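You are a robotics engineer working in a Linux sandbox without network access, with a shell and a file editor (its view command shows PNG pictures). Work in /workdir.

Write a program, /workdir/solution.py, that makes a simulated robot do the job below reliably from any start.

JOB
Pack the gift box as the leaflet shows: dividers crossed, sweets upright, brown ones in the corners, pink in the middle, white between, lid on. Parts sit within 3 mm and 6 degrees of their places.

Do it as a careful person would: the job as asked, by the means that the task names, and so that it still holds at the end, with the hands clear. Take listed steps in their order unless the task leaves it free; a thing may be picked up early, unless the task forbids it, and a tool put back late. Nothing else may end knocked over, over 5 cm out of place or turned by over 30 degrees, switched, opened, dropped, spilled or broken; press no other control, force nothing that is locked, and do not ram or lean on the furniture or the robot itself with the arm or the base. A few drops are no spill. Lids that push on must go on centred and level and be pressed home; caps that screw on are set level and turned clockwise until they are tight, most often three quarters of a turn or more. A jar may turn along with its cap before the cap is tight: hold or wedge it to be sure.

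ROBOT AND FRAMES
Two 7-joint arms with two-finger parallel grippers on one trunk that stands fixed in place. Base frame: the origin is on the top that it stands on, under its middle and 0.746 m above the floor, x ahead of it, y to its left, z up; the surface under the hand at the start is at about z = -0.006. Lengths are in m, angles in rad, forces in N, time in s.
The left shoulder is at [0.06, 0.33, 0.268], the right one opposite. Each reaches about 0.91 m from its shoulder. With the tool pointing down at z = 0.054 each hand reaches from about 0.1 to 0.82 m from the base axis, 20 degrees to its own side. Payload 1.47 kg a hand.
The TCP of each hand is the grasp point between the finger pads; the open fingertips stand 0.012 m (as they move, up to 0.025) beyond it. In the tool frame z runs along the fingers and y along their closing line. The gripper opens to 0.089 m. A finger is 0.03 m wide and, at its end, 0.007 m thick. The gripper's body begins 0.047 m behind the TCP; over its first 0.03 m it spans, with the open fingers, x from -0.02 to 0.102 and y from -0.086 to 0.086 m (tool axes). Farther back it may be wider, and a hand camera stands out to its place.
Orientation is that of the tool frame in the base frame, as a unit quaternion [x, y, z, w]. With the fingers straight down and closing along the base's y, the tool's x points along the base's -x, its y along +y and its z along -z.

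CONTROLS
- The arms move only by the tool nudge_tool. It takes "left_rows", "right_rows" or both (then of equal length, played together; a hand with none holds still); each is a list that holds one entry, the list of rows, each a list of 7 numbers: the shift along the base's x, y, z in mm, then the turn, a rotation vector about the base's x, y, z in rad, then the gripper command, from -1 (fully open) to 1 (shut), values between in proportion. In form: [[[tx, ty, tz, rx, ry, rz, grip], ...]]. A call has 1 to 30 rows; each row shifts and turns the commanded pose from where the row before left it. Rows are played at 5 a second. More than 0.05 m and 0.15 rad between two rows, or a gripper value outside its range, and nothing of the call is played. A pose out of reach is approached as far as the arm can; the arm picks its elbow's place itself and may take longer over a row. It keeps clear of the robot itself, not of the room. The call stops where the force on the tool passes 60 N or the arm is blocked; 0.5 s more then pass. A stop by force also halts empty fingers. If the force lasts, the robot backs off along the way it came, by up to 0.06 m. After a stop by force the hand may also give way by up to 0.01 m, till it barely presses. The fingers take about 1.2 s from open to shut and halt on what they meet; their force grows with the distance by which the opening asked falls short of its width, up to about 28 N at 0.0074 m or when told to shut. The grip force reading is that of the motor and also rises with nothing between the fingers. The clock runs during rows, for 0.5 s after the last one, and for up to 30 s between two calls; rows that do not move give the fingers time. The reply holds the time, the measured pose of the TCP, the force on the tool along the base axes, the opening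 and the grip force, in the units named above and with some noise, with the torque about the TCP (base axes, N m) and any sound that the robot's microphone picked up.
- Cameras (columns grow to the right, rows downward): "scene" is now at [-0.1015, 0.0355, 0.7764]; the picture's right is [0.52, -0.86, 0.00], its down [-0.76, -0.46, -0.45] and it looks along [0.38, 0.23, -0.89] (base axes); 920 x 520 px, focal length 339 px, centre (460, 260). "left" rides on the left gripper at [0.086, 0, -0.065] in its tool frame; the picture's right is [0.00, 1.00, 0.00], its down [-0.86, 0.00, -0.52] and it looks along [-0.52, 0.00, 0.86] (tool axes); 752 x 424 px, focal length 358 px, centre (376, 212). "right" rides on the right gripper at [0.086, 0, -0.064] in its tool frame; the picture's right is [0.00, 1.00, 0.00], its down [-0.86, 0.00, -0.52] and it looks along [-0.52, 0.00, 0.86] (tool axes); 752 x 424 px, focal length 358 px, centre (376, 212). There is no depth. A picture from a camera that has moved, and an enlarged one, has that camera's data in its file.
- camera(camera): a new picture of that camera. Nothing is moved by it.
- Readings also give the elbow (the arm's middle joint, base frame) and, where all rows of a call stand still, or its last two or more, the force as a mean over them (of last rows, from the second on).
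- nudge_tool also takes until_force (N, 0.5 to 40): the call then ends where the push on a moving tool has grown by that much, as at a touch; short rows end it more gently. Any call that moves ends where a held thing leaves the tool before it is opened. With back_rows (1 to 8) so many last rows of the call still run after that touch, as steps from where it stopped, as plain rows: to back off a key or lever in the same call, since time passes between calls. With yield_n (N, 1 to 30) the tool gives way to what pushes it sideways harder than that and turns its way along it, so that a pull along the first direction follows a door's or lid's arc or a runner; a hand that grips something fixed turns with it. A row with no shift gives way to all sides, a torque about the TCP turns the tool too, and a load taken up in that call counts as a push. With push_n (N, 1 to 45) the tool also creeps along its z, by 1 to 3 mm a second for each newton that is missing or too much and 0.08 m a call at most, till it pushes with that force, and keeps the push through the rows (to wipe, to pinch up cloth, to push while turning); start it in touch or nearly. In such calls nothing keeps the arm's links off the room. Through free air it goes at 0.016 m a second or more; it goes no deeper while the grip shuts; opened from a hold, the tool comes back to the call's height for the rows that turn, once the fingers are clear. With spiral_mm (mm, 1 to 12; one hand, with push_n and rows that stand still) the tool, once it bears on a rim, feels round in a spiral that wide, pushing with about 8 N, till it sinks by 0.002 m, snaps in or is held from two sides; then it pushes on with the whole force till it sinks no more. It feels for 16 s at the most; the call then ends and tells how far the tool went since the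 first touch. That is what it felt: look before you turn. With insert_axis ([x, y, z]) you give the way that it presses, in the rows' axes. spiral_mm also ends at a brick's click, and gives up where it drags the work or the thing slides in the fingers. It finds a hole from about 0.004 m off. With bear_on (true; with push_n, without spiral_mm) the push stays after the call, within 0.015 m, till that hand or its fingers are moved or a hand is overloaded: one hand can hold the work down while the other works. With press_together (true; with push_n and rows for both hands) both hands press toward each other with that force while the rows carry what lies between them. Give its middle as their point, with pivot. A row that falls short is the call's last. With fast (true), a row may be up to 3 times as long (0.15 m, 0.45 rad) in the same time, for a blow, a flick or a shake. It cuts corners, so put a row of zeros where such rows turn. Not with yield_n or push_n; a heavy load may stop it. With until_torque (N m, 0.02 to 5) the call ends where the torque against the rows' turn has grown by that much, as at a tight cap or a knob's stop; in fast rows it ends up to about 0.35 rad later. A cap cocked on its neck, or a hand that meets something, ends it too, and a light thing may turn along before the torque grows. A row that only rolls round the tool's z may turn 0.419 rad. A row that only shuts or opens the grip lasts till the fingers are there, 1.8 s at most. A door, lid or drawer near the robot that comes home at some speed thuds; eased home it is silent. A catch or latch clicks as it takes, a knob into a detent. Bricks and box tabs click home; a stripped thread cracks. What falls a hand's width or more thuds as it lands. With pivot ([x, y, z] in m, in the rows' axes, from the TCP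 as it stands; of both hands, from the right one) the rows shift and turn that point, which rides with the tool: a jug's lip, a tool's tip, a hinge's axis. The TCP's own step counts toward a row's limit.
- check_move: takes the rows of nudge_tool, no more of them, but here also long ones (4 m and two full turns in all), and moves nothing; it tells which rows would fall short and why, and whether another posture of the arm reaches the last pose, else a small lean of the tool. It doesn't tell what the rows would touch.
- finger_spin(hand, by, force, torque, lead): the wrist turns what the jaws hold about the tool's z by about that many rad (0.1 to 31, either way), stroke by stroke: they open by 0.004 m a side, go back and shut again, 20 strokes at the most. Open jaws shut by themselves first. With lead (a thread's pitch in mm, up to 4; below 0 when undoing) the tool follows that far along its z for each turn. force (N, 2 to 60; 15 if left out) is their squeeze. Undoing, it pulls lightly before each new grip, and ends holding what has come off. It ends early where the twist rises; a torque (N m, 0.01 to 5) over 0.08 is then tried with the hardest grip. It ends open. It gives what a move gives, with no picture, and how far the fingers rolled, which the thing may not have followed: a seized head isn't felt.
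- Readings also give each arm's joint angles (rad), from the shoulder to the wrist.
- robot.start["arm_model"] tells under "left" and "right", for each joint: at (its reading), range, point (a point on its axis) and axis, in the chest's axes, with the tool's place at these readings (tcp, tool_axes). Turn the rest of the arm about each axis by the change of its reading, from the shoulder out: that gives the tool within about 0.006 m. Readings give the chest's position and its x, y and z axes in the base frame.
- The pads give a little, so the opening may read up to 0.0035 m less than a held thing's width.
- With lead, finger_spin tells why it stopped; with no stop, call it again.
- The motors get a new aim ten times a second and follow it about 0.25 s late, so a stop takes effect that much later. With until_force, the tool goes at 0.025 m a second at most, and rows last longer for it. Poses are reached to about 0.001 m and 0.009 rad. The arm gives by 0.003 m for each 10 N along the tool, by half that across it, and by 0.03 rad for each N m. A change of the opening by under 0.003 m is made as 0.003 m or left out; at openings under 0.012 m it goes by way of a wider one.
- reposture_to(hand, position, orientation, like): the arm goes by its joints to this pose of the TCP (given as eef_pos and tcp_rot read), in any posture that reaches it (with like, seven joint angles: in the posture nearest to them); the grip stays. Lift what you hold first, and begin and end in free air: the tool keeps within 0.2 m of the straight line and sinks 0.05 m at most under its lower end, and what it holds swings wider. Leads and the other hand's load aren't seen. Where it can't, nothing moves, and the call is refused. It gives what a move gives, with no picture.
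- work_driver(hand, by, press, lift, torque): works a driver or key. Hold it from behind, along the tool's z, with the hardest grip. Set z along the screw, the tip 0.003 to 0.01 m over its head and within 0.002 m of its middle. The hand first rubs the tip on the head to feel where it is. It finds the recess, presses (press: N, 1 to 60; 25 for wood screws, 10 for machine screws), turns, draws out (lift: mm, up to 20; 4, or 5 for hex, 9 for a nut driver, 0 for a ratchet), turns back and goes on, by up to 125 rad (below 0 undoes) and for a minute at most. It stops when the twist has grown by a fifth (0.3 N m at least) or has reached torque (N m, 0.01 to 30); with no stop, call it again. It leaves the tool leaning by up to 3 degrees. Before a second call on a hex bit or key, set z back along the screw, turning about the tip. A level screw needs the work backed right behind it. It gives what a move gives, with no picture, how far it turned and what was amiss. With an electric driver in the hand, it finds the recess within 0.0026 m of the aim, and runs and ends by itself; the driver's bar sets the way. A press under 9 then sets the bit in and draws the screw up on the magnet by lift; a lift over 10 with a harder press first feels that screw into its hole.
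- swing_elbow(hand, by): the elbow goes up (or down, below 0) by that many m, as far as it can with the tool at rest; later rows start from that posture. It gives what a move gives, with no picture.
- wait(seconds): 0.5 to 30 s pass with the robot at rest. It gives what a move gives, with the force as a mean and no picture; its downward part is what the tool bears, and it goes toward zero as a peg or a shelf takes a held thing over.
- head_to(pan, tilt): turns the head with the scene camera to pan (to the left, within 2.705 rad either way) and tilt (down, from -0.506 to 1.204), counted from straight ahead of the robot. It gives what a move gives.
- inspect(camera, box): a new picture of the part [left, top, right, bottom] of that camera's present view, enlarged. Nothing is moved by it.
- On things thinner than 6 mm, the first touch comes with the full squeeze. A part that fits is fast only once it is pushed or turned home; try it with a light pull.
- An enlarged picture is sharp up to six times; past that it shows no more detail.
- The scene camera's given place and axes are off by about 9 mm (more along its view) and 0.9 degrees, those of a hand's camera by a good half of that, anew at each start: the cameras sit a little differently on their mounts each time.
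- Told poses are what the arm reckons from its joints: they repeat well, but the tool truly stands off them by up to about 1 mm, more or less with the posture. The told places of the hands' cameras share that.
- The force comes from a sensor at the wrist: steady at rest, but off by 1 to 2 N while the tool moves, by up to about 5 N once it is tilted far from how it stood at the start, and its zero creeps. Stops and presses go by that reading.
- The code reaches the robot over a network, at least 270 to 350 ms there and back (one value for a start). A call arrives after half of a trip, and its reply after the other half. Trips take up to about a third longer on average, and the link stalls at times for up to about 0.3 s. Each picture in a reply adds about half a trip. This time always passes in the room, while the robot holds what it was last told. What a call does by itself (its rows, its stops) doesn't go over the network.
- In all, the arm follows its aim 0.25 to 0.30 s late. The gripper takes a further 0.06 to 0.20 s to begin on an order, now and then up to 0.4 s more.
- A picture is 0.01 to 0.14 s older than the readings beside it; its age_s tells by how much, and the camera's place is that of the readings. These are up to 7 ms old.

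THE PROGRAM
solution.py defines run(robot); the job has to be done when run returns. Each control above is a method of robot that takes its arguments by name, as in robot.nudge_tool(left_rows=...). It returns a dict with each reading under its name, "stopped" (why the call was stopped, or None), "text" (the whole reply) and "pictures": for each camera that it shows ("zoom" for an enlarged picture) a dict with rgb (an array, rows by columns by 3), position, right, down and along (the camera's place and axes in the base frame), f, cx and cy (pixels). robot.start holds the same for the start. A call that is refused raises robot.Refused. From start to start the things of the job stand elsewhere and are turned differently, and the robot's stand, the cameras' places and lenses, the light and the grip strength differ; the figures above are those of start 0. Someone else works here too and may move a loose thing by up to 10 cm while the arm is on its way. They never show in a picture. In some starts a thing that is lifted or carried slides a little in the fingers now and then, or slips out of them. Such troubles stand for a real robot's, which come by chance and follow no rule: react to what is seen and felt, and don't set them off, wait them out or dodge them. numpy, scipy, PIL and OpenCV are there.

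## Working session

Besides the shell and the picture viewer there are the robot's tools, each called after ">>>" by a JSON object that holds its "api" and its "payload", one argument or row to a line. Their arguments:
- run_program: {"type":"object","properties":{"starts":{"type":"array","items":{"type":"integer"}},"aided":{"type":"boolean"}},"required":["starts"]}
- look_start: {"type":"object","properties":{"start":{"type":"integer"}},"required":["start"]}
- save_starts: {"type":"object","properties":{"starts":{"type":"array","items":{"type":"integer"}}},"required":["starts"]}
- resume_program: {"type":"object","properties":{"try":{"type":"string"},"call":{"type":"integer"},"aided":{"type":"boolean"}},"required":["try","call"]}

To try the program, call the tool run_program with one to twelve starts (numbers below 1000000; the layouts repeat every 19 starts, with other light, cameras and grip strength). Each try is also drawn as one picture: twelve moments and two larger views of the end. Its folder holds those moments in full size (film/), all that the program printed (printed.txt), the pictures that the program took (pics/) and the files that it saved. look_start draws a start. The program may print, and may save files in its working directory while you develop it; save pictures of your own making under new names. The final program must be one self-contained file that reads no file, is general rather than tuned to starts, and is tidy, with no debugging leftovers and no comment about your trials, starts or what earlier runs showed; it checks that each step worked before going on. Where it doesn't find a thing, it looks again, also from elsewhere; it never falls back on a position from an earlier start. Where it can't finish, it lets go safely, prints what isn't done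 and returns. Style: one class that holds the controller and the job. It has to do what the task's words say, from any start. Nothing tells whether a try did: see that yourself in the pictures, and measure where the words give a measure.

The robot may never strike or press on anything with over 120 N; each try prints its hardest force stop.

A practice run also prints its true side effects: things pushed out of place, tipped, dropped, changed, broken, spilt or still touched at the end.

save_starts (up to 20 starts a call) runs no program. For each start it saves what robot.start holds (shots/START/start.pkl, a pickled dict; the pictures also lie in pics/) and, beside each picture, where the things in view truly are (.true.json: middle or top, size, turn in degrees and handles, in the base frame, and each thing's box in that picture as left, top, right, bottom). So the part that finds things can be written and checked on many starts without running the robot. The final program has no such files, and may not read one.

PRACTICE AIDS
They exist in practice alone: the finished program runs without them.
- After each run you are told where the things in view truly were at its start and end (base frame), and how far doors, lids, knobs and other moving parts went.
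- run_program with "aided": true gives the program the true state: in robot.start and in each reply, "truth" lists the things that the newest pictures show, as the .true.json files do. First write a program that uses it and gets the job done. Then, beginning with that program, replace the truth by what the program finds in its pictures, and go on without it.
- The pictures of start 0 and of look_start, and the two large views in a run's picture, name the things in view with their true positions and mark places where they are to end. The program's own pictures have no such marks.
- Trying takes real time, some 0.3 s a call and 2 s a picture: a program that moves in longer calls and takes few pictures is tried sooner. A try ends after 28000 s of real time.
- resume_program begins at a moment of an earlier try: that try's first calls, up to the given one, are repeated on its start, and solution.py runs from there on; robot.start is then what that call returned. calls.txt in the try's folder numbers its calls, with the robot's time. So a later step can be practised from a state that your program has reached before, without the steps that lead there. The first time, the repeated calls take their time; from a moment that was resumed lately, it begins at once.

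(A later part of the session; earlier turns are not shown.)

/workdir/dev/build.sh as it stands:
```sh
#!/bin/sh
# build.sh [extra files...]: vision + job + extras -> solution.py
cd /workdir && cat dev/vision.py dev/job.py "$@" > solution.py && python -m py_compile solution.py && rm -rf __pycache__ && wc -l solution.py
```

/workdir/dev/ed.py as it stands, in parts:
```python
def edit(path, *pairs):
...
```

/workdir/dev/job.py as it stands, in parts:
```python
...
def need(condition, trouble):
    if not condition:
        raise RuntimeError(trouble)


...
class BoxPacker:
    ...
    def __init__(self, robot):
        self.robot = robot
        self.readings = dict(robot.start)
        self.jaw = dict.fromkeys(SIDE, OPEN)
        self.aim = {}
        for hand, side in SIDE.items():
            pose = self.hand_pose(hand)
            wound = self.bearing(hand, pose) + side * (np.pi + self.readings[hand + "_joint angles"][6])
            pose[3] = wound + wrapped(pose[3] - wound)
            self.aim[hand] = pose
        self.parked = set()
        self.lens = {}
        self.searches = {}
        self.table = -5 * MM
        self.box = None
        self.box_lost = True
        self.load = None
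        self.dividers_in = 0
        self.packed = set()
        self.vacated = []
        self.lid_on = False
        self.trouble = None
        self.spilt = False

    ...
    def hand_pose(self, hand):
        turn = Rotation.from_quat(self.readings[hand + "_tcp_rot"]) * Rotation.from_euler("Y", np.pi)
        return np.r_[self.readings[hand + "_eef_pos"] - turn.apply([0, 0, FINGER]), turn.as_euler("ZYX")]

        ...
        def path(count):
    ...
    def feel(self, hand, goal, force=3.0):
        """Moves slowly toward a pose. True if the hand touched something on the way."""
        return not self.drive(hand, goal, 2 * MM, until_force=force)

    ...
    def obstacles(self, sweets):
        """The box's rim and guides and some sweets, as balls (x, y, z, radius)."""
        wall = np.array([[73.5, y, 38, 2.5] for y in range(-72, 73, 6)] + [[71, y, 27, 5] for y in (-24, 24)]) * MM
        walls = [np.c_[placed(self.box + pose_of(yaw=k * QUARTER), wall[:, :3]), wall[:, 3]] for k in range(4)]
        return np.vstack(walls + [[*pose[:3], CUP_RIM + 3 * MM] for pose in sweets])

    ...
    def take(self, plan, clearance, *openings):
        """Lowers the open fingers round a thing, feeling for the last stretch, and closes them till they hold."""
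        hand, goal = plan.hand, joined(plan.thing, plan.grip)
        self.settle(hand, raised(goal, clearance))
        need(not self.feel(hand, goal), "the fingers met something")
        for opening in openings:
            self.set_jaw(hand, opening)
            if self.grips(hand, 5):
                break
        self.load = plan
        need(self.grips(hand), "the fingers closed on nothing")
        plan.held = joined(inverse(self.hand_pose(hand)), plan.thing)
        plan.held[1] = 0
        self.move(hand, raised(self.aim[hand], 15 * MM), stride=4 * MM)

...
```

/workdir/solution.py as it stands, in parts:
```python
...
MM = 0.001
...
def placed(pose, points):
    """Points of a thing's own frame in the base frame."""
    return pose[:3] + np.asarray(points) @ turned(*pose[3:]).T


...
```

```bash
cd /workdir && sed -n 331,646p dev/vision.py; cat dev/debug.py; cat dev/x3.py; cat dev/dbg.sh
```

```text
    lines = pixels[:, None] + steps[:, None] * normal[:, None]
    profile = np.mean([sample(view.rgb, lines + k * along[:, None]) for k in (-1.5, -0.5, 0.5, 1.5)], 0)
    slope = gaussian_filter1d(profile, 1.8, axis=1, order=1) * 2
    inner = np.roll(gaussian_filter1d(profile, 1.5, axis=1), 4, axis=1)
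    strength = model.contrast(slope, inner)
    peaks = (strength >= np.roll(strength, 1, 1)) & (strength > np.roll(strength, -1, 1))
    nearness = (abs(steps) <= span) * (1 - 0.5 * (steps / span) ** 2)
    rated = strength * peaks * nearness * in_sight(view, lines)
    best = rated.argmax(1).clip(1, len(steps) - 2)
    before, top, after = (strength[np.arange(len(best)), best + k] for k in (-1, 0, 1))
    offset = steps[best] + 0.25 * (before - after) / np.minimum(before - 2 * top + after, -1e-9)
    found = rated.max(1) > 0.015
    return SimpleNamespace(
        view=view, points=local[found, 0], normal=normal[found], offset=offset[found], span=span,
        pixels=(pixels + offset[:, None] * normal)[found], scale=scale,
        shown=int(in_sight(view, pixels).sum()), total=len(local))


def misses(edges, pose, lens=None):
    """How far the matched edges lie from the outline, in units of their usual scatter."""
    pixels = project(edges.view, placed(pose, edges.points), lens)
    return ((pixels - edges.pixels) * edges.normal).sum(1) / (edges.span / 4)


def solve(residuals, guess, prior, spread, robust=True):
    """Robust least squares, drawn toward the prior. A spread of zero holds a value fixed."""
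    free = spread > 0

    def full(steps):
        values = prior.copy()
        values[free] += steps * spread[free]
        return values

    def terms(steps):
        errors = residuals(full(steps))
        return np.r_[np.sign(errors) * np.sqrt(np.log1p(errors ** 2)) if robust else errors, steps]
    start = (guess - prior)[free] / spread[free]
    return full(least_squares(terms, start, max_nfev=12, ftol=1e-4).x)


def fit(views, model, prior, spread, reach=6 * MM):
    """The pose that fits the views best, and the share of the outline that bears it out."""
    prior, spread = np.array(prior, float), np.array(spread, float)
    pose = prior
    for share in (1, 0.6, 0.3, 0.15, 0.1):
        matches = [match(view, model, pose, max(reach * share, 1.2 * MM)) for view in views]
        pose = solve(lambda p: np.concatenate([misses(m, p) for m in matches]), pose, prior, spread)
    return pose, min(support(view, model, pose) for view in views)


def best_fit(view, model, guesses, spread, reach):
    return max((fit([view], model, guess, spread, reach) for guess in guesses), key=lambda result: result[1])


def support(view, model, pose):
    edges = match(view, model, pose, 1.2 * MM)
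    close = abs(edges.offset) < max(1.0, 0.8 * MM * edges.scale)
    return close.sum() / max(edges.shown, 0.6 * edges.total)


def fit_lens(views, box, fingers, opening):
    """A hand camera's errors, the box's pose and whether the views agree. The last shows the fingers."""
    jaws = SimpleNamespace(outline=lambda viewer: finger_outline(opening), contrast=black_contrast)
    prior = np.r_[np.zeros(7), box]
    spread = np.r_[[5 * MM] * 3, [0.012] * 3, 0.015, 0.02, 0.02, 0.02, 0.1, 0, 0]
    values = prior
    poses = [fit([view], BOX, box, [0.01, 0.01, 0.01, 0.03, 0.01, 0.01])[0] for view in views]
    shifts = np.array(list(product((-10, -5, 0, 5, 10), (-10, -5, 0, 5, 10), (-10, 0, 10)))) * MM
    guesses = [fingers + pose_of(*shift) for shift in shifts @ views[-1].axes.T]
    tips, _ = best_fit(views[-1], jaws, guesses, [10 * MM] * 3 + [0.012, 0, 0], 4 * MM)
    for reach in (1.2 * MM, 1.2 * MM, 0.6 * MM):
        matches = [match(view, BOX, pose, reach) for view, pose in zip(views, poses)]
        held = match(views[-1], jaws, tips, reach)
        values = solve(lambda v: np.concatenate([misses(m, v[7:], v[:7]) for m in matches]
                                                + [misses(held, fingers, v[:7])]),
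                       values, prior, spread, robust=values is not prior)
        poses, tips = [values[7:]] * len(views), fingers
        for view in views:
            view.lens = values[:7]
    agreed = all(support(view, BOX, values[7:]) > 0.5 for view in views) and support(views[-1], jaws, fingers) > 0.8
    return values[:7], values[7:], agreed


# ---------------------------------------------------------------- searching

def top_view(view, area, z, step):
    """The picture laid onto the level plane at height z, and where it covers that."""
    xs, ys = (np.arange(area[k] - area[2], area[k] + area[2], step) for k in (0, 1))
    points = np.stack(np.broadcast_arrays(xs[:, None], ys[None, :], z), -1)
    pixels = project(view, points)
    blur = 0.4 * step * view.focal / np.linalg.norm(eye(view) - [area[0], area[1], z])
    rgb = sample(cv2.GaussianBlur(view.rgb, (0, 0), max(blur, 0.5)), pixels)
    return SimpleNamespace(rgb=rgb, covered=in_sight(view, pixels), points=points)


def summits(score, count, radius, least):
    """Indices of the highest places of a map that lie at least `radius` cells apart."""
    score = score.astype(np.float32)
    for _ in range(count):
        row, column = np.unravel_index(score.argmax(), score.shape)
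        if score[row, column] < least:
            return
        yield row, column
        cv2.circle(score, (int(column), int(row)), int(radius), -1.0, -1)


def scan(view, area, z, colour, template, yaws, count, step=2 * MM):
    """Poses where a template, given as weighted regions, best matches a colour's map."""
    top = top_view(view, area, z, step)
    image = (colour(top.rgb) * top.covered).astype(np.float32)
    ticks = np.arange(-round(0.13 / step), round(0.13 / step) + 1) * step
    scores = []
    for yaw in yaws:
        x = np.cos(yaw) * ticks[:, None] + np.sin(yaw) * ticks[None, :]
        y = np.cos(yaw) * ticks[None, :] - np.sin(yaw) * ticks[:, None]
        kernel = sum(weight * region / region.sum() for weight, region in template(abs(x) / MM, abs(y) / MM))
        scores.append(cv2.filter2D(image, -1, kernel.astype(np.float32), borderType=cv2.BORDER_CONSTANT))
    best = np.argmax(scores, axis=0)
    return [np.r_[top.points[at], yaws[best[at]], 0, 0]
            for at in summits(np.max(scores, axis=0), count, 0.028 / step, 0.15)]


def box_template(x, y):
    ring = np.maximum(x, y)
    return ((1, (ring > 70) & (ring < 75)), (-0.6, (ring > 77) & (ring < 86)), (-0.8, ring < 50))


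def lid_template(x, y):
    ring, cross = np.maximum(x, y), np.minimum(x, y)
    return ((1, (ring < 78) & (cross > 11)), (-0.5, (ring > 81) & (ring < 91)), (-0.7, (ring < 78) & (cross < 8)))


def divider_template(x, y):
    return ((1, (x < 70) & (y < 1.5)), (-0.8, (x < 70) & (y > 5) & (y < 9)), (-0.4, (x > 74) & (x < 88) & (y < 4)))


TABLE_AREA = (0.3, 0.12, 0.6)
LEVEL = [0.02, 0.02, 0.008, 0.2, 0, 0]
SLIDING = [0.02, 0.02, 0, 0.2, 0, 0]


def find_square(view, area, table, model):
    """The pose of the box or the lid in the area (x, y, half width), or None."""
    template, height = (box_template, BOX_TOP) if model is BOX else (lid_template, LID_TOP)
    yaws = np.arange(0, QUARTER, np.radians(5))
    for z in (table, table - 12 * MM, table + 12 * MM):
        for guess in scan(view, area, z + height, navy, template, yaws, 3):
            pose, _ = fit([view], model, np.r_[guess[:2], z, guess[3:]], LEVEL, 10 * MM)
            pose, share = fit([view], model, pose, LEVEL, 3 * MM)
            if share > 0.45:
                return pose
    return None


def slid_to_gold(view, pose):
    """A divider's pose, slid along its length until its top edge covers the most gold."""
    ticks = np.arange(-151, 152) * MM
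    pixels = project(view, placed(pose, np.outer(ticks, [1, 0, 0]) + [0, 0, DIVIDER_HALF[2] - 0.5 * MM]))
    rgb = sample(view.rgb, pixels[None])[0]
    votes = (2 * ramp(gold(rgb), 0, 0.6) - 1) * (in_sight(view, pixels) & (lightness(rgb) > 0.3))
    sums = np.convolve(votes, np.ones(143), "valid")
    return joined(pose, pose_of(np.median(ticks[71:-71][sums > sums.max() - 0.5])))


def slid_to_corners(view, pose, reach):
    """A divider's pose, slid along its length until the gold drops off most at its corners."""
    shifts = np.arange(-reach, reach, 0.1 * MM)
    score = 0
    for end, level in product((-1, 1), (-1, 1)):
        corners = DIVIDER_HALF * [end, 0, level * 0.97] + np.outer(shifts, [1, 0, 0])
        pixels = project(view, placed(pose, [corners + [way * end * 0.5 * MM, 0, 0] for way in (-1, 1)]))
        inside, outside = yellowness(sample(view.rgb, pixels)).clip(0)
        score += np.sqrt((inside - outside).clip(0.01)) * in_sight(view, pixels[1, len(shifts) // 2])
    return joined(pose, pose_of(shifts[np.argmax(gaussian_filter1d(score, 3) - abs(shifts))]))


def find_dividers(view, area, z, spread):
    """The poses of the dividers that stand in the area with their middle at about z."""
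    found = []
    yaws = np.arange(0, np.pi, np.radians(2))
    for guess in scan(view, area, z + 8 * MM, gold, divider_template, yaws, 10, 1.5 * MM):
        guess[2] = z
        guess[[0, 1, 3]] = fit([view], DIVIDER, guess, SLIDING, 8 * MM)[0][[0, 1, 3]]
        pose, _ = fit([view], DIVIDER, slid_to_gold(view, guess), spread, 4 * MM)
        pose, share = fit([view], DIVIDER, slid_to_corners(view, pose, 5 * MM), spread, 1.2 * MM)
        beside = [[x, y, -DIVIDER_HALF[2]] for x in np.linspace(-0.06, 0.06, 13) for y in (-0.025, 0.025)]
        if share > 0.6 and navy(sample(view.rgb, project(view, placed(pose, [beside])))).mean() < 0.25:
            found.append((share, pose))
    kept = []
    for share, pose in sorted(found, key=lambda item: -item[0]):
        if all(abs(within(other, pose[:3])[1]) > 0.012 or apart(other, pose) > 0.12 for other in kept):
            kept.append(pose)
    return kept


def notch_depth(view, pose):
    """How plainly a divider's top edge is broken where the slots belong."""
    def colours(xs):
        points = [[[way * x * MM, 0, DIVIDER_HALF[2] - down * MM] for x in xs for down in (0, 0.5, 1)]
                  for way in (-1, 1)]
        return np.log(sample(view.rgb, project(view, placed(pose, points))).mean(1) + 0.05)
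    plain = colours((16, 18, 30, 32))
    return max(np.linalg.norm(colours((x - 0.7, x, x + 0.7)) - plain, axis=1).mean() for x in (22.5, 24, 25.5))


def sweet_kind(view, pose):
    """'pink', 'white' or 'brown' by the colour of the ball's cap, or None."""
    cap = unit(unit(within(pose, eye(view))) + [0, 0, 0.6])
    grid = np.mgrid[-1:1:5j, -1:1:5j, -1:1:5j].reshape(3, -1).T
    rgb = sample(view.rgb, project(view, placed(pose, BALL * unit(cap + 0.4 * grid)))[None])[0]
    plain = (1 - gold(rgb)) * (1 - navy(rgb)) * (1 - pink(rgb))
    shares = {"pink": pink(rgb).mean(),
              "white": (plain * (lightness(rgb) > 0.5)).mean(),
              "brown": (plain * brown(rgb) * (rgb[:, 0] > 1.08 * rgb[:, 1])).mean()}
    kind = max(shares, key=shares.get)
    return kind if shares[kind] > 0.5 else None


def find_sweets(view, area, z, count=14):
    """(kind, pose, support) of the upright sweets in the area with their middle at about z."""
    step = 1.5 * MM
    top = top_view(view, area, z, step)
    image = cv2.GaussianBlur(np.log(top.rgb + 0.15), (0, 0), 0.7)
    slopes = np.gradient(image, axis=(0, 1))
    score = np.zeros(image.shape[:2], np.float32)
    angles = np.linspace(0, 2 * np.pi, 20, endpoint=False)
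    for cos, sin in zip(np.cos(angles), np.sin(angles)):
        across = np.linalg.norm(cos * slopes[0] + sin * slopes[1], axis=2)
        along = np.linalg.norm(cos * slopes[1] - sin * slopes[0], axis=2)
        rim = ramp(across - 1.5 * along, 0.02, 0.15) * top.covered
        score += np.max([np.roll(rim, (-round(r * cos), -round(r * sin)), (0, 1))
                         for r in np.array([14.5, 16, 17.5, 19]) * MM / step], axis=0) / len(angles)
    found = []
    for at in summits(score, count, 0.025 / step, 0.5):
        guess = np.r_[top.points[at], 0, 0, 0]
        kind = sweet_kind(view, guess)
        if kind is None:
            continue
        pose, share = fit([view], SWEETS[kind], guess, [0.01, 0.01, 0.001, 0, 0, 0], 4 * MM)
        if share > 0.5:
            found.append(SimpleNamespace(kind=kind, pose=pose, share=share))
    return sorted(found, key=lambda sweet: -sweet.share)


# ---------------------------------------------------------------- sweets that may have fallen

GRAIN = 1.5 * MM
# The ways a sweet may lie, with its axis spread evenly from straight up to straight down.
LIES = [pose_of(yaw=wrapped(2.4 * k), pitch=np.arccos(up)) for k, up in enumerate(np.linspace(1, -1, 300))]
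AXES = np.array([placed(lie, [0, 0, 1]) for lie in LIES])


@cache
def sweet_drawings():
    """Where a sweet that is seen from above shows its ball and where its cup, for each lie."""
    def rings(*sizes):
        return [[radius * np.cos(a), radius * np.sin(a), z] for radius, z in sizes for a in np.arange(0, 6.3, 0.2)]

    parts = [rings(*((BALL * np.cos(a), BALL * np.sin(a)) for a in np.arange(-0.1, 1.6, 0.2))),
             rings((CUP_RIM, -RIM_BELOW), (CUP_FOOT, -FOOT_BELOW))]
    drawings = []
    for lie in LIES:
        image = np.zeros((145, 145, 2), np.float32)
        for part in (1, 0) if lie[4] < QUARTER else (0, 1):
            points = placed(lie, parts[part])
            pixels = 72 + 5 * points[:, 1::-1] / GRAIN / (1 - points[:, 2:] / 0.16)
            cv2.fillConvexPoly(image, cv2.convexHull(pixels.round().astype(np.int32)), (1 - part, part))
        drawings.append(cv2.resize(image, (29, 29), interpolation=cv2.INTER_AREA))
    return np.reshape(drawings, (len(LIES), -1, 2)).T.copy()


def likeness(view, centres):
    """How well an enlarged view bears out a sweet, for each kind, centre and lie."""
    middle = centres.mean(0)
    sight = eye(view) - middle
    facing = pose_of(*middle, np.arctan2(sight[1], sight[0]), np.arccos(unit(sight)[2]))
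    grid = np.stack(np.mgrid[-137.5:138, -137.5:138, :1], -1)[:, :, 0]
    pixels = project(view, placed(facing, grid * GRAIN / 4))
    rgb = sample(cv2.GaussianBlur(view.rgb, (0, 0), 1.0), pixels)
    rough, rgb = flecked(rgb), cv2.blur(rgb, (3, 3))

    def rated(fitting, drawings):
        votes = cv2.resize((2 * fitting - 1) * in_sight(view, pixels), (69, 69), interpolation=cv2.INTER_AREA)
        return sliding_window_view(votes.astype(np.float32), (29, 29)).reshape(41 * 41, -1) @ drawings

    balls, cups = sweet_drawings()
    scores = np.array([rated(model.colour(rgb) * (0.15 + 0.85 * rough), balls) for model in SWEETS.values()])
    scores += rated(brown(rgb) * (1 - 0.4 * rough), cups)
    local = within(facing, centres)
    shifts = (local[:, :2] / (1 - local[:, 2:] / np.linalg.norm(sight)) / GRAIN).round().clip(-20, 20)
    lies = (AXES @ turned(*facing[3:]) @ AXES.T).argmax(1)
    return scores[:, :, lies][:, (shifts.astype(int) + 20) @ [41, 1]] / (balls + cups)[:, 0].sum()


def recognise(views, spot):
    """The kind and the pose of the sweet that the first of some enlarged views shows at a spot, or None."""
    ray = eye(views[0]) - spot[:3]
    steps = np.mgrid[-12:13:1.5, -12:13:1.5, -8:27:1.5].reshape(3, -1).T * MM
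    centres = spot[:3] + steps * [1, 1, 0] + steps[:, 2:] * ray / ray[2]
    scores = np.mean([likeness(view, centres) for view in views], axis=0)
    kind, centre, lie = np.unravel_index(scores.argmax(), scores.shape)
    sweet = SimpleNamespace(kind=list(SWEETS)[kind], pose=LIES[lie] + pose_of(*centres[centre]),
                            upright=LIES[lie][4] < 0.75, share=scores.max())
    if sweet.upright:
        sweet.pose, _ = fit(views, SWEETS[sweet.kind], pose_of(*centres[centre]), [3 * MM] * 3 + [0] * 3, 3 * MM)
    return sweet if sweet.share > 0.2 else None


def sweet_spots(view, area, z):
    """Where in the area there seem to be sweets, upright or not."""
    spots = [sweet.pose for sweet in find_sweets(view, area, z, 24)]
    top = top_view(view, area, z, 2 * MM)
    colour = ((brown(top.rgb) + pink(top.rgb)) * top.covered).astype(np.float32)
    blobs = cv2.GaussianBlur(colour, (0, 0), 3.5) - 0.7 * cv2.GaussianBlur(colour, (0, 0), 12)
    others = [pose_of(*top.points[at]) for at in summits(blobs, 16, 12, 0.35)]
    return spots + [other for other in others if all(apart(other, spot) > 0.018 for spot in spots)]


# ================= debug tail
import sys, pickle, traceback
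np.set_printoptions(precision=2, suppress=True, linewidth=200)
_LOG = []
_OUT = open('debug.txt', 'w'); _print = print
def print(*a, **k):
    _print(*a, file=_OUT, flush=True, **k)
    if str(a[0]).startswith(('Traceback', 'RESULT')): _print(*a)
    if str(a[0]).startswith('Not done'): _print(a[0])
def _p(p): return None if p is None else np.r_[p[:3] * 1000, np.degrees(p[3:])].round(1).tolist()
_fit = fit
def fit(views, model, prior, spread, *a, **k):
    r = _fit(views, model, prior, spread, *a, **k)
    fr = sys._getframe(1)
    if fr.f_code.co_qualname.startswith('BoxPacker'):
        name = [n for n, m in dict(BOX=BOX, LID=LID, DIV=DIVIDER, **SWEETS).items() if m is model] or ['?']
        print('    fit', fr.f_code.co_name, name[0], _p(r[0]), 'd', _p(r[0] - prior), round(float(r[1]), 2))
        _LOG[-1].setdefault('fits', []).append((name[0], np.array(prior), r[0], views[0].origin, views[0].axes))
    return r
_bf = best_fit
def best_fit(view, model, guesses, *a):
    r = _bf(view, model, guesses, *a); fr = sys._getframe(1)
    if 'self' in fr.f_locals:
        name = [n for n, m in dict(BOX=BOX, LID=LID, DIV=DIVIDER, **SWEETS).items() if m is model] or ['?']
        print('    fit', fr.f_code.co_name, name[0], _p(r[0]), 'd', _p(r[0] - guesses[0]), round(float(r[1]), 2))
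        _LOG[-1].setdefault('fits', []).append((name[0], np.array(guesses[0]), r[0], view.origin, view.axes))
    return r
_fl = fit_lens
def fit_lens(*a):
    r = _fl(*a); print('    lens', _p(r[0][:6]), round(r[0][6], 4), _p(r[1]), r[2]); return r
class _Robot:
    def __init__(s, r): s.r = r; s.start = r.start; s.Refused = r.Refused; s.n = 0; s.job = None
    def __getattr__(s, name):
        def call(**k):
            s.n += 1
            r = getattr(s.r, name)(**k)
            if r.get('pictures'):
                fr = sys._getframe(2); cam = k.get('camera'); j = s.job
                e = dict(n=s.n, cam=cam, where=fr.f_code.co_name, line=fr.f_lineno, truth=r.get('truth'), lens=j.lens.get(cam), box=j.box, table=j.table,
                         state=pickle.dumps({k: getattr(j, k) for k in ('dividers_in', 'packed', 'vacated', 'spilt', 'trouble')}), zoom=name == 'inspect',
                         hand=j.hand_pose(cam) if cam in SIDE else None, opening=j.opening(cam) if cam in SIDE else None)
                _LOG.append(e); print('   look', len(_LOG) - 1, 'call', s.n, cam, e['where'])
            if name == 'nudge_tool' and 'short' in r['text']: print('   FELL call', s.n, [l for l in r['text'].split('\n') if 'short' in l][0][:260])
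            if r.get('stopped') and 'as much as was asked' not in r['stopped']:
                print('   STOPPED call', s.n, r['stopped'])
            if name == 'check_move' and 'every row' not in r['text']: print('   check', list(k), r['text'][:130].replace('\n', ' '))
            for line in r['text'].split('\n'):
                if 'sound' in line or 'heard' in line or 'thud' in line: print('   SOUND call', s.n, line)
            return r
        return call
def _rel(truth):
    box = [t for t in truth or [] if t['name'] == 'gift box']
    if not box: return 'no truth'
    b = pose_of(*box[0]['centre'][:2], box[0]['foot_top_z'][0], wrapped(np.radians(box[0]['yaw']), QUARTER)); out = []
    for t in truth:
        p = within(b, t['centre']) * 1000; z = round((t['foot_top_z'][0] - b[2]) * 1000); n = t['name'].split()[-1 if 'sweet' not in t['name'] else 0][:4]
        if n in ('box', 'leaf'): continue
        if abs(p[:2]).max() > 75:
            if t['tilt'] > 3: out.append('%s@%s t%d!' % (n, t['centre'], t['tilt']))
            continue
        e = wrapped(p[:2], 48 if 'sweet' in t['name'] else 24)
        out.append('%s %.1f z%d%s' % (n, np.hypot(*e), z, ' t%d' % t['tilt'] if t['tilt'] else ''))
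    return '; '.join(out)
def _wrap(name):
    f = getattr(BoxPacker, name)
    def g(self, *a, **k):
        if name in _TOP: print('>>', name, [x for x in a if isinstance(x, (str, int)) or x.__class__ is tuple and isinstance(x[0], int)], 'call', self.robot.n, 't', self.readings['time_s'])
        r = f(self, *a, **k)
        if name == 'choose' and r: print('  plan', r.hand, _p(r.thing), _p(r.grip), _p(r.place))
        elif name == 'examine':
            T = [t for t in _LOG[-2]['truth'] or [] if t['name'].endswith('sweet')]; t = min(T, key=lambda t: apart(t['centre'], r.pose if r else a[0]), default=None)
            print('  examined', r and (r.kind, _p(r.pose), round(float(r.share), 2), len(r.neighbours)), t and (t['name'][:4], t['centre'], t['tilt']))
        elif name == 'drive':
            if not r and 'until_force' not in k: print('   SHORT call', self.robot.n, a[0], _p(a[1]), _p(self.hand_pose(a[0])))
        elif name == 'feel':
            if r: print('   touch call', self.robot.n, _p(self.hand_pose(a[0]) - a[1])[:3], self.readings[a[0] + '_ft_force'], self.readings[a[0] + '_moment'])
        elif name == 'settle':
            e = self.hand_pose(a[0]) - a[1]; e[3] = wrapped(e[3]); print('    settle', _p(e), 'jaw %.1f/%.1f' % (self.opening(a[0]) * 1000, self.readings[a[0] + '_grasp_force']))
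        elif name == 'set_jaw': print('    jaw %.1f -> %.1f/%.1f' % (a[1] * 1000, self.opening(a[0]) * 1000, self.readings[a[0] + '_grasp_force']))
        elif name == 'trouble_with':
            if r: print('RESULT trouble', a[0].__name__, [x for x in a[1:] if isinstance(x, (str, int)) or x.__class__ is tuple and isinstance(x[0], int)], 'call', self.robot.n, r)
        elif name == 'attempt' and _LOG: print('   TRUTH', _rel(_LOG[-1]['truth']))
        return r
    g.__name__ = name
    setattr(BoxPacker, name, g)
_TOP = [n for n in vars(BoxPacker) if n.split('_')[0] in ('pack', 'put', 'calibrate', 'take', 'line', 'recover', 'stand', 'centre', 'lower', 'press', 'check', 'draw', 'shift', 'free')]
for _n in _TOP + ['choose', 'drive', 'settle', 'feel', 'set_jaw', 'trouble_with', 'attempt', 'examine']: _wrap(_n)
def run(robot):
    r = _Robot(robot); r.job = BoxPacker(r)
    try:
        _main(r.job)
    except Exception:
        print(traceback.format_exc())
    print('END t', r.job.readings['time_s'], 'calls', r.n)
    pickle.dump(_LOG, open('log.pkl', 'wb'))
def _main(job):
    job.begin(); job.work()
def _main(j):
    s = _resume(j)
    if not s['state']:
        j.dividers_in = 4; j.trouble = 'x'; j.vacated = [pose_of(*c[:2], j.tray_level()) for c in s['V']]
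    j.work()
#!/bin/sh
sed 's/, 0.0, 0.0\]/]/g; s/,//g; s/\.0\b//g' $(ls -d /workdir/runs/$1 | tail -1)/debug.txt
```

```bash
cd /workdir && dev/dbg.sh 060_start28 | grep -v -E '^    (fit|settle)|^   look' | head -150
```

```text
>> pack_sweet [(0 0)] call 0 t 639
>> check_sweets [] call 0 t 639
>> stand_up [] call 4 t 646.6
  examined ('brown' [301 65.5 15.4 9.1 96 0] 0.72 1) ('choc' [0.3 0.065 0.013] 103)
>> free_spot [] call 10 t 654.4
>> shift_sweet [] call 12 t 660.6
  plan right [301 65.5 15.4 120] [-5 0 5.2 0] [-17.8 -256.6 20.9 74.6 49.8 -0]
>> take [] call 14 t 666.2
    jaw 27 -> 27.6/1.9
    jaw 24 -> 27.6/9.4
   touch call 26 [1.1 -0.8 7.1] [-1 0.1 0.4] [0.01 -0.07 0.14]
    jaw 44 -> 43.7/0
  examined ('brown' [359.3 -232.1 13.4 -21.7 62.7 0] 0.67 5) ('choc' [0.357 -0.232 0.013] 73)
>> shift_sweet [] call 34 t 707.9
   check ['right_rows'] right hand would fall short: row 11 12 13 (row 11: the arm would meet the robot's body; short by 0.001 m and 0.105 rad; another 
  plan right [359.3 -232.1 13.4 150] [-5 0 -5.5 0] [-17.8 -256.6 20.9 74.6 49.8 -0]
>> take [] call 37 t 716.4
    jaw 27 -> 31.6/9.5
   touch call 46 [0.2 0.3 8.8] [-0.8 0.2 0.5] [-0.02 -0.03 0.09]
    jaw 44 -> 44.3/0.1
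  examined ('brown' [355.8 -223.4 14.9 0] 0.68 6) ('choc' [0.356 -0.224 0.013] 0)
>> stand_up [] call 54 t 755.1
  examined ('brown' [249.5 58.9 15.3 -153.1 105.7 0] 0.38 1) ('choc' [0.249 0.059 0.013] 103)
>> free_spot [] call 60 t 764.9
>> shift_sweet [] call 64 t 773.7
  plan right [249.5 58.9 15.3 15] [-5 0 5.3 0] [11.2 -200.3 20.9 -60.4 49.8 0]
>> take [] call 66 t 779.3
   touch call 71 [0 0.1 10.7] [-0.2 0.1 0.3] [0.01 -0.04 0]
RESULT trouble pack_sweet [(0 0)] call 71 the fingers met something
>> recover [] call 71 t 788.4
   TRUTH divi 0.8 z4; divi 0.3 z4; divi 0.3 z4 t180; divi 0.3 z4 t180; choc 4.1 z-6 t103; coco@[0.254 -0.263 0.013] t73!; coco@[0.435 -0.089 0.009] t73!; coco@[0.303 -0.235 0.013] t150!
>> pack_sweet [(0 0)] call 72 t 790.5
>> check_sweets [] call 72 t 790.5
>> stand_up [] call 74 t 794.4
  examined ('brown' [248.7 58 15.3 -153.1 105.7 0] 0.39 1) ('choc' [0.249 0.059 0.013] 103)
>> free_spot [] call 80 t 802.4
>> shift_sweet [] call 84 t 811.2
  plan right [248.7 58 15.3 330] [11 0 5.3 0] [10.1 -201 20.9 -60.2]
>> take [] call 86 t 815.8
   touch call 90 [-0 0.6 11.7] [-0.1 0.2 0.6] [0.03 -0.04 0]
RESULT trouble pack_sweet [(0 0)] call 90 the fingers met something
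>> recover [] call 90 t 823.3
   TRUTH divi 0.8 z4; divi 0.3 z4; divi 0.3 z4 t180; divi 0.3 z4 t180; choc 4.1 z-6 t103; coco@[0.254 -0.263 0.013] t73!; coco@[0.435 -0.089 0.009] t73!; coco@[0.303 -0.235 0.013] t150!
>> pack_sweet [(0 0)] call 91 t 825.4
>> check_sweets [] call 91 t 825.4
>> stand_up [] call 93 t 828.1
  examined None ('choc' [0.25 0.059 0.013] 103)
>> stand_up [] call 99 t 835.8
  examined ('brown' [248.9 56.9 14.9 -140.8 100.6 0] 0.4 1) ('choc' [0.25 0.059 0.013] 103)
>> free_spot [] call 105 t 846
>> shift_sweet [] call 109 t 855
  plan right [248.9 56.9 14.9 330] [11 0 5.7 0] [10 -201.4 20.9 -60.2]
>> take [] call 111 t 859.6
    jaw 27 -> 26.7/0.4
    jaw 24 -> 26.4/5.9
   touch call 123 [0.2 0.1 5.8] [-0.5 0 -0.3] [0.03 -0.08 0]
    jaw 44 -> 43.7/0
  examined ('brown' [366.1 -170.6 12.9 -160.8 97.5 0] 0.76 7) ('choc' [0.367 -0.17 0.012] 102)
>> shift_sweet [] call 131 t 898.9
   check ['left_rows'] left hand would fall short: row 14 15 (row 14: the arm is stretched; short by 0.05 m and 0.017 rad; no clear posture reaches the 
  plan left [366.1 -170.6 12.9 30] [-5 0 -5.5 0] [10 -201.4 20.9 29.8 49.8 -0]
>> take [] call 137 t 918.3
    jaw 27 -> 31.3/9.5
   touch call 148 [0.2 0.3 7.6] [-1.1 -0.5 1.6] [0.09 -0.21 0.07]
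    jaw 44 -> 44.3/0.1
  examined ('brown' [367.8 -172.3 14.7 -139.1 65.7 0] 0.73 3) ('choc' [0.369 -0.172 0.013] 73)
>> shift_sweet [] call 156 t 956.2
  plan left [367.8 -172.3 14.7 45] [-5 0 -5.5 0] [10 -201.4 20.9 29.8 49.8 -0]
>> take [] call 158 t 961.1
    jaw 27 -> 31.3/8.9
   touch call 166 [-0 -0.1 8.4] [-0.6 -0.5 1.9] [0.09 -0.18 0.04]
    jaw 44 -> 44.3/0
  examined ('brown' [376.1 -166.5 15.4 0] 0.68 3) ('choc' [0.376 -0.167 0.013] 0)
>> stand_up [] call 180 t 1016
  examined ('pink' [344.3 -295.7 14.7 0] 0.34 4) ('stra' [0.344 -0.296 0.013] 0)
  plan right [344.3 -295.7 14.7 330] [-0 0 -2.1 0] [0 0 20.6 0]
  plan right [344.4 -295.7 14.7 330] [-0 0 -2.1 0] [0 0 20.6 0]
>> take [] call 193 t 1035.3
    jaw 26 -> 29.1/6.8
>> line_up [] call 197 t 1045.3
    jaw 36 -> 36.3/0.1
    jaw 26.5 -> 26.4/0.1
    jaw 32 -> 32.5/0.1
>> centre_sweet [(0 0)] call 217 t 1077.8
   TRUTH divi 0.1 z4; divi 1 z4; divi 1.5 z4 t180; divi 1 z4 t180; coco@[0.254 -0.263 0.013] t73!; coco@[0.435 -0.089 0.009] t73!; coco@[0.304 -0.235 0.013] t150!; stra 1.4 z4
>> pack_sweet [(0 1)] call 217 t 1077.8
>> stand_up [] call 221 t 1088.9
  examined ('white' [282.6 -283.2 14.4 0] 0.58 4) ('coco' [0.283 -0.283 0.013] 0)
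  plan right [282.6 -283.2 14.4 120] [-0 0 -5.5 180] [0 48 20.6 90]
  plan right [282.7 -283.4 14.4 120] [-0 0 -5.5 180] [0 48 20.6 90]
>> take [] call 233 t 1108.4
   touch call 237 [-0.2 -0.2 6] [0.1 0 0.3] [-0.02 0.05 0]
RESULT trouble pack_sweet [(0 1)] call 237 the fingers met something
>> recover [] call 237 t 1117
   TRUTH divi 0.1 z4; divi 1 z4; divi 1.5 z4 t180; divi 1 z4 t180; coco@[0.254 -0.263 0.013] t73!; coco@[0.435 -0.089 0.009] t73!; coco@[0.304 -0.235 0.013] t150!; stra 1.4 z4
>> pack_sweet [(0 1)] call 238 t 1119.3
>> check_sweets [] call 238 t 1119.3
>> stand_up [] call 240 t 1123.6
  examined None ('stra' [0.307 0.019 0.013] 0)
>> centre_sweet [(0 0)] call 246 t 1131.3
>> stand_up [] call 249 t 1141.9
  examined ('white' [282.7 -282.4 14.6 0] 0.54 4) ('coco' [0.283 -0.283 0.013] 0)
  plan right [282.7 -282.4 14.6 120] [-0 0 -5.5 180] [0 48 20.6 90]
  plan right [282.7 -282.3 14.6 120] [-0 0 -5.5 180] [0 48 20.6 90]
>> take [] call 261 t 1161.1
   touch call 264 [0.5 0.4 7.5] [0.5 -0.5 0.5] [0.06 0.11 0]
RESULT trouble pack_sweet [(0 1)] call 264 the fingers met something
>> recover [] call 264 t 1168.1
   TRUTH divi 0.1 z4; divi 1 z4; divi 1.5 z4 t180; divi 1 z4 t180; coco@[0.252 -0.263 0.013] t73!; coco@[0.435 -0.089 0.009] t73!; coco@[0.304 -0.235 0.013] t150!; stra 1.4 z4
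>> pack_sweet [(0 1)] call 265 t 1170.4
>> check_sweets [] call 265 t 1170.4
>> centre_sweet [(0 0)] call 267 t 1174.7
>> stand_up [] call 271 t 1185.7
  examined ('white' [282.8 -282.4 14.6 0] 0.56 4) ('coco' [0.283 -0.282 0.013] 0)
  plan right [282.8 -282.4 14.6 120] [-0 0 -5.5 180] [0 48 20.6 90]
  plan right [282.8 -282.3 14.6 120] [-0 0 -5.5 180] [0 48 20.6 90]
>> take [] call 283 t 1205.2
   touch call 286 [0.3 0.3 6.5] [0.5 -0.3 -0.3] [0.05 0.08 0]
RESULT trouble pack_sweet [(0 1)] call 286 the fingers met something
>> recover [] call 286 t 1212.2
   TRUTH divi 0.1 z4; divi 1 z4; divi 1.5 z4 t180; divi 1 z4 t180; coco@[0.252 -0.263 0.013] t73!; coco@[0.435 -0.089 0.009] t73!; coco@[0.304 -0.235 0.013] t150!; stra 1.4 z4
>> pack_sweet [(0 1)] call 287 t 1214.5
>> check_sweets [] call 287 t 1214.5
>> centre_sweet [(0 0)] call 289 t 1218.8
>> stand_up [] call 293 t 1230.2
  examined ('white' [283.1 -279.4 14.5 0] 0.58 4) ('coco' [0.283 -0.279 0.013] 0)
  plan right [283.1 -279.4 14.5 120] [-0 0 -5.5 180] [0 48 20.6 90]
  plan right [283.2 -279.5 14.5 120] [-0 0 -5.5 180] [0 48 20.6 90]
>> take [] call 305 t 1249.4
   touch call 310 [0.2 -0.3 5.8] [0.5 -0.2 -0.3] [0.03 0.08 -0.01]
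RESULT trouble pack_sweet [(0 1)] call 310 the fingers met something
>> recover [] call 310 t 1259.5
   TRUTH divi 0.1 z4; divi 1 z4; divi 1.5 z4 t180; divi 1 z4 t180; coco@[0.252 -0.26 0.013] t73!; coco@[0.435 -0.089 0.009] t73!; coco@[0.305 -0.232 0.013] t150!; stra 1.4 z4
>> pack_sweet [(0 1)] call 311 t 1261.9
>> check_sweets [] call 311 t 1261.9
>> centre_sweet [(0 0)] call 313 t 1266.1
>> stand_up [] call 317 t 1277.3
  examined ('white' [283.4 -277.5 14.6 0] 0.58 4) ('coco' [0.283 -0.278 0.013] 0)
  plan right [283.4 -277.5 14.6 120] [-0 0 -5.5 180] [0 48 20.6 90]
  plan right [283.3 -277.4 14.6 120] [-0 0 -5.5 180] [0 48 20.6 90]
>> take [] call 329 t 1296.7
    jaw 27 -> 31.9/11.1
>> line_up [] call 336 t 1311.8
    jaw 36 -> 36/0.1
    jaw 24.5 -> 23.9/0.1
    jaw 32 -> 31.9/0.1
>> centre_sweet [(0 1)] call 351 t 1337.9
   TRUTH divi 0.1 z4; divi 1 z4; divi 1.5 z4 t180; divi 1.4 z4 t180; coco@[0.248 -0.256 0.013] t73!; coco 0.1 z4; coco@[0.435 -0.089 0.009] t73!; coco@[0.306 -0.224 0.013] t150!; stra 1.4 z4
>> pack_sweet [(1 0)] call 351 t 1337.9
>> stand_up [] call 355 t 1349.8
```

```bash
cd /workdir && cat dev/ed.py && python - <<'E'
import sys; sys.path.insert(0,'dev')
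from ed import edit
edit('dev/job.py',
'''        need(not self.feel(hand, goal), "the fingers met something")
        for opening in openings:''',
'''        if self.feel(hand, goal):
            tips = placed(self.hand_pose(hand), [[0, way * (plan.wide / 2 + 3 * MM), 0] for way in (-1, 1)])
            self.bumps += [[*tip, 3 * MM] for tip in tips]
            raise RuntimeError("the fingers met something")
        self.bumps = []
        for opening in openings:''',
'''        self.vacated = []
''','''        self.vacated = []
        self.bumps = []
''',
'''"""The box's rim and guides and some sweets, as balls (x, y, z, radius)."""''',
'''"""The box's rim and guides, what the fingers lately met and some sweets, as balls (x, y, z, radius)."""''',
'''np.vstack(walls + [[*pose[:3]''','''np.vstack(walls + self.bumps + [[*pose[:3]''')
E
dev/build.sh dev/debug.py; python -c "import ast;ast.parse(open('solution.py').read())"
```

```text
def edit(path, *pairs):
    s = open(path).read()
    for a, b in zip(pairs[::2], pairs[1::2]):
        if isinstance(a, tuple):
            i = s.index(a[0]); j = s.index(a[1], i + 1); s = s[:i] + b + s[j:]
        else:
            assert s.count(a) == 1, (s.count(a), a); s = s.replace(a, b)
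    open(path, 'w').write(s)
1509 solution.py
```

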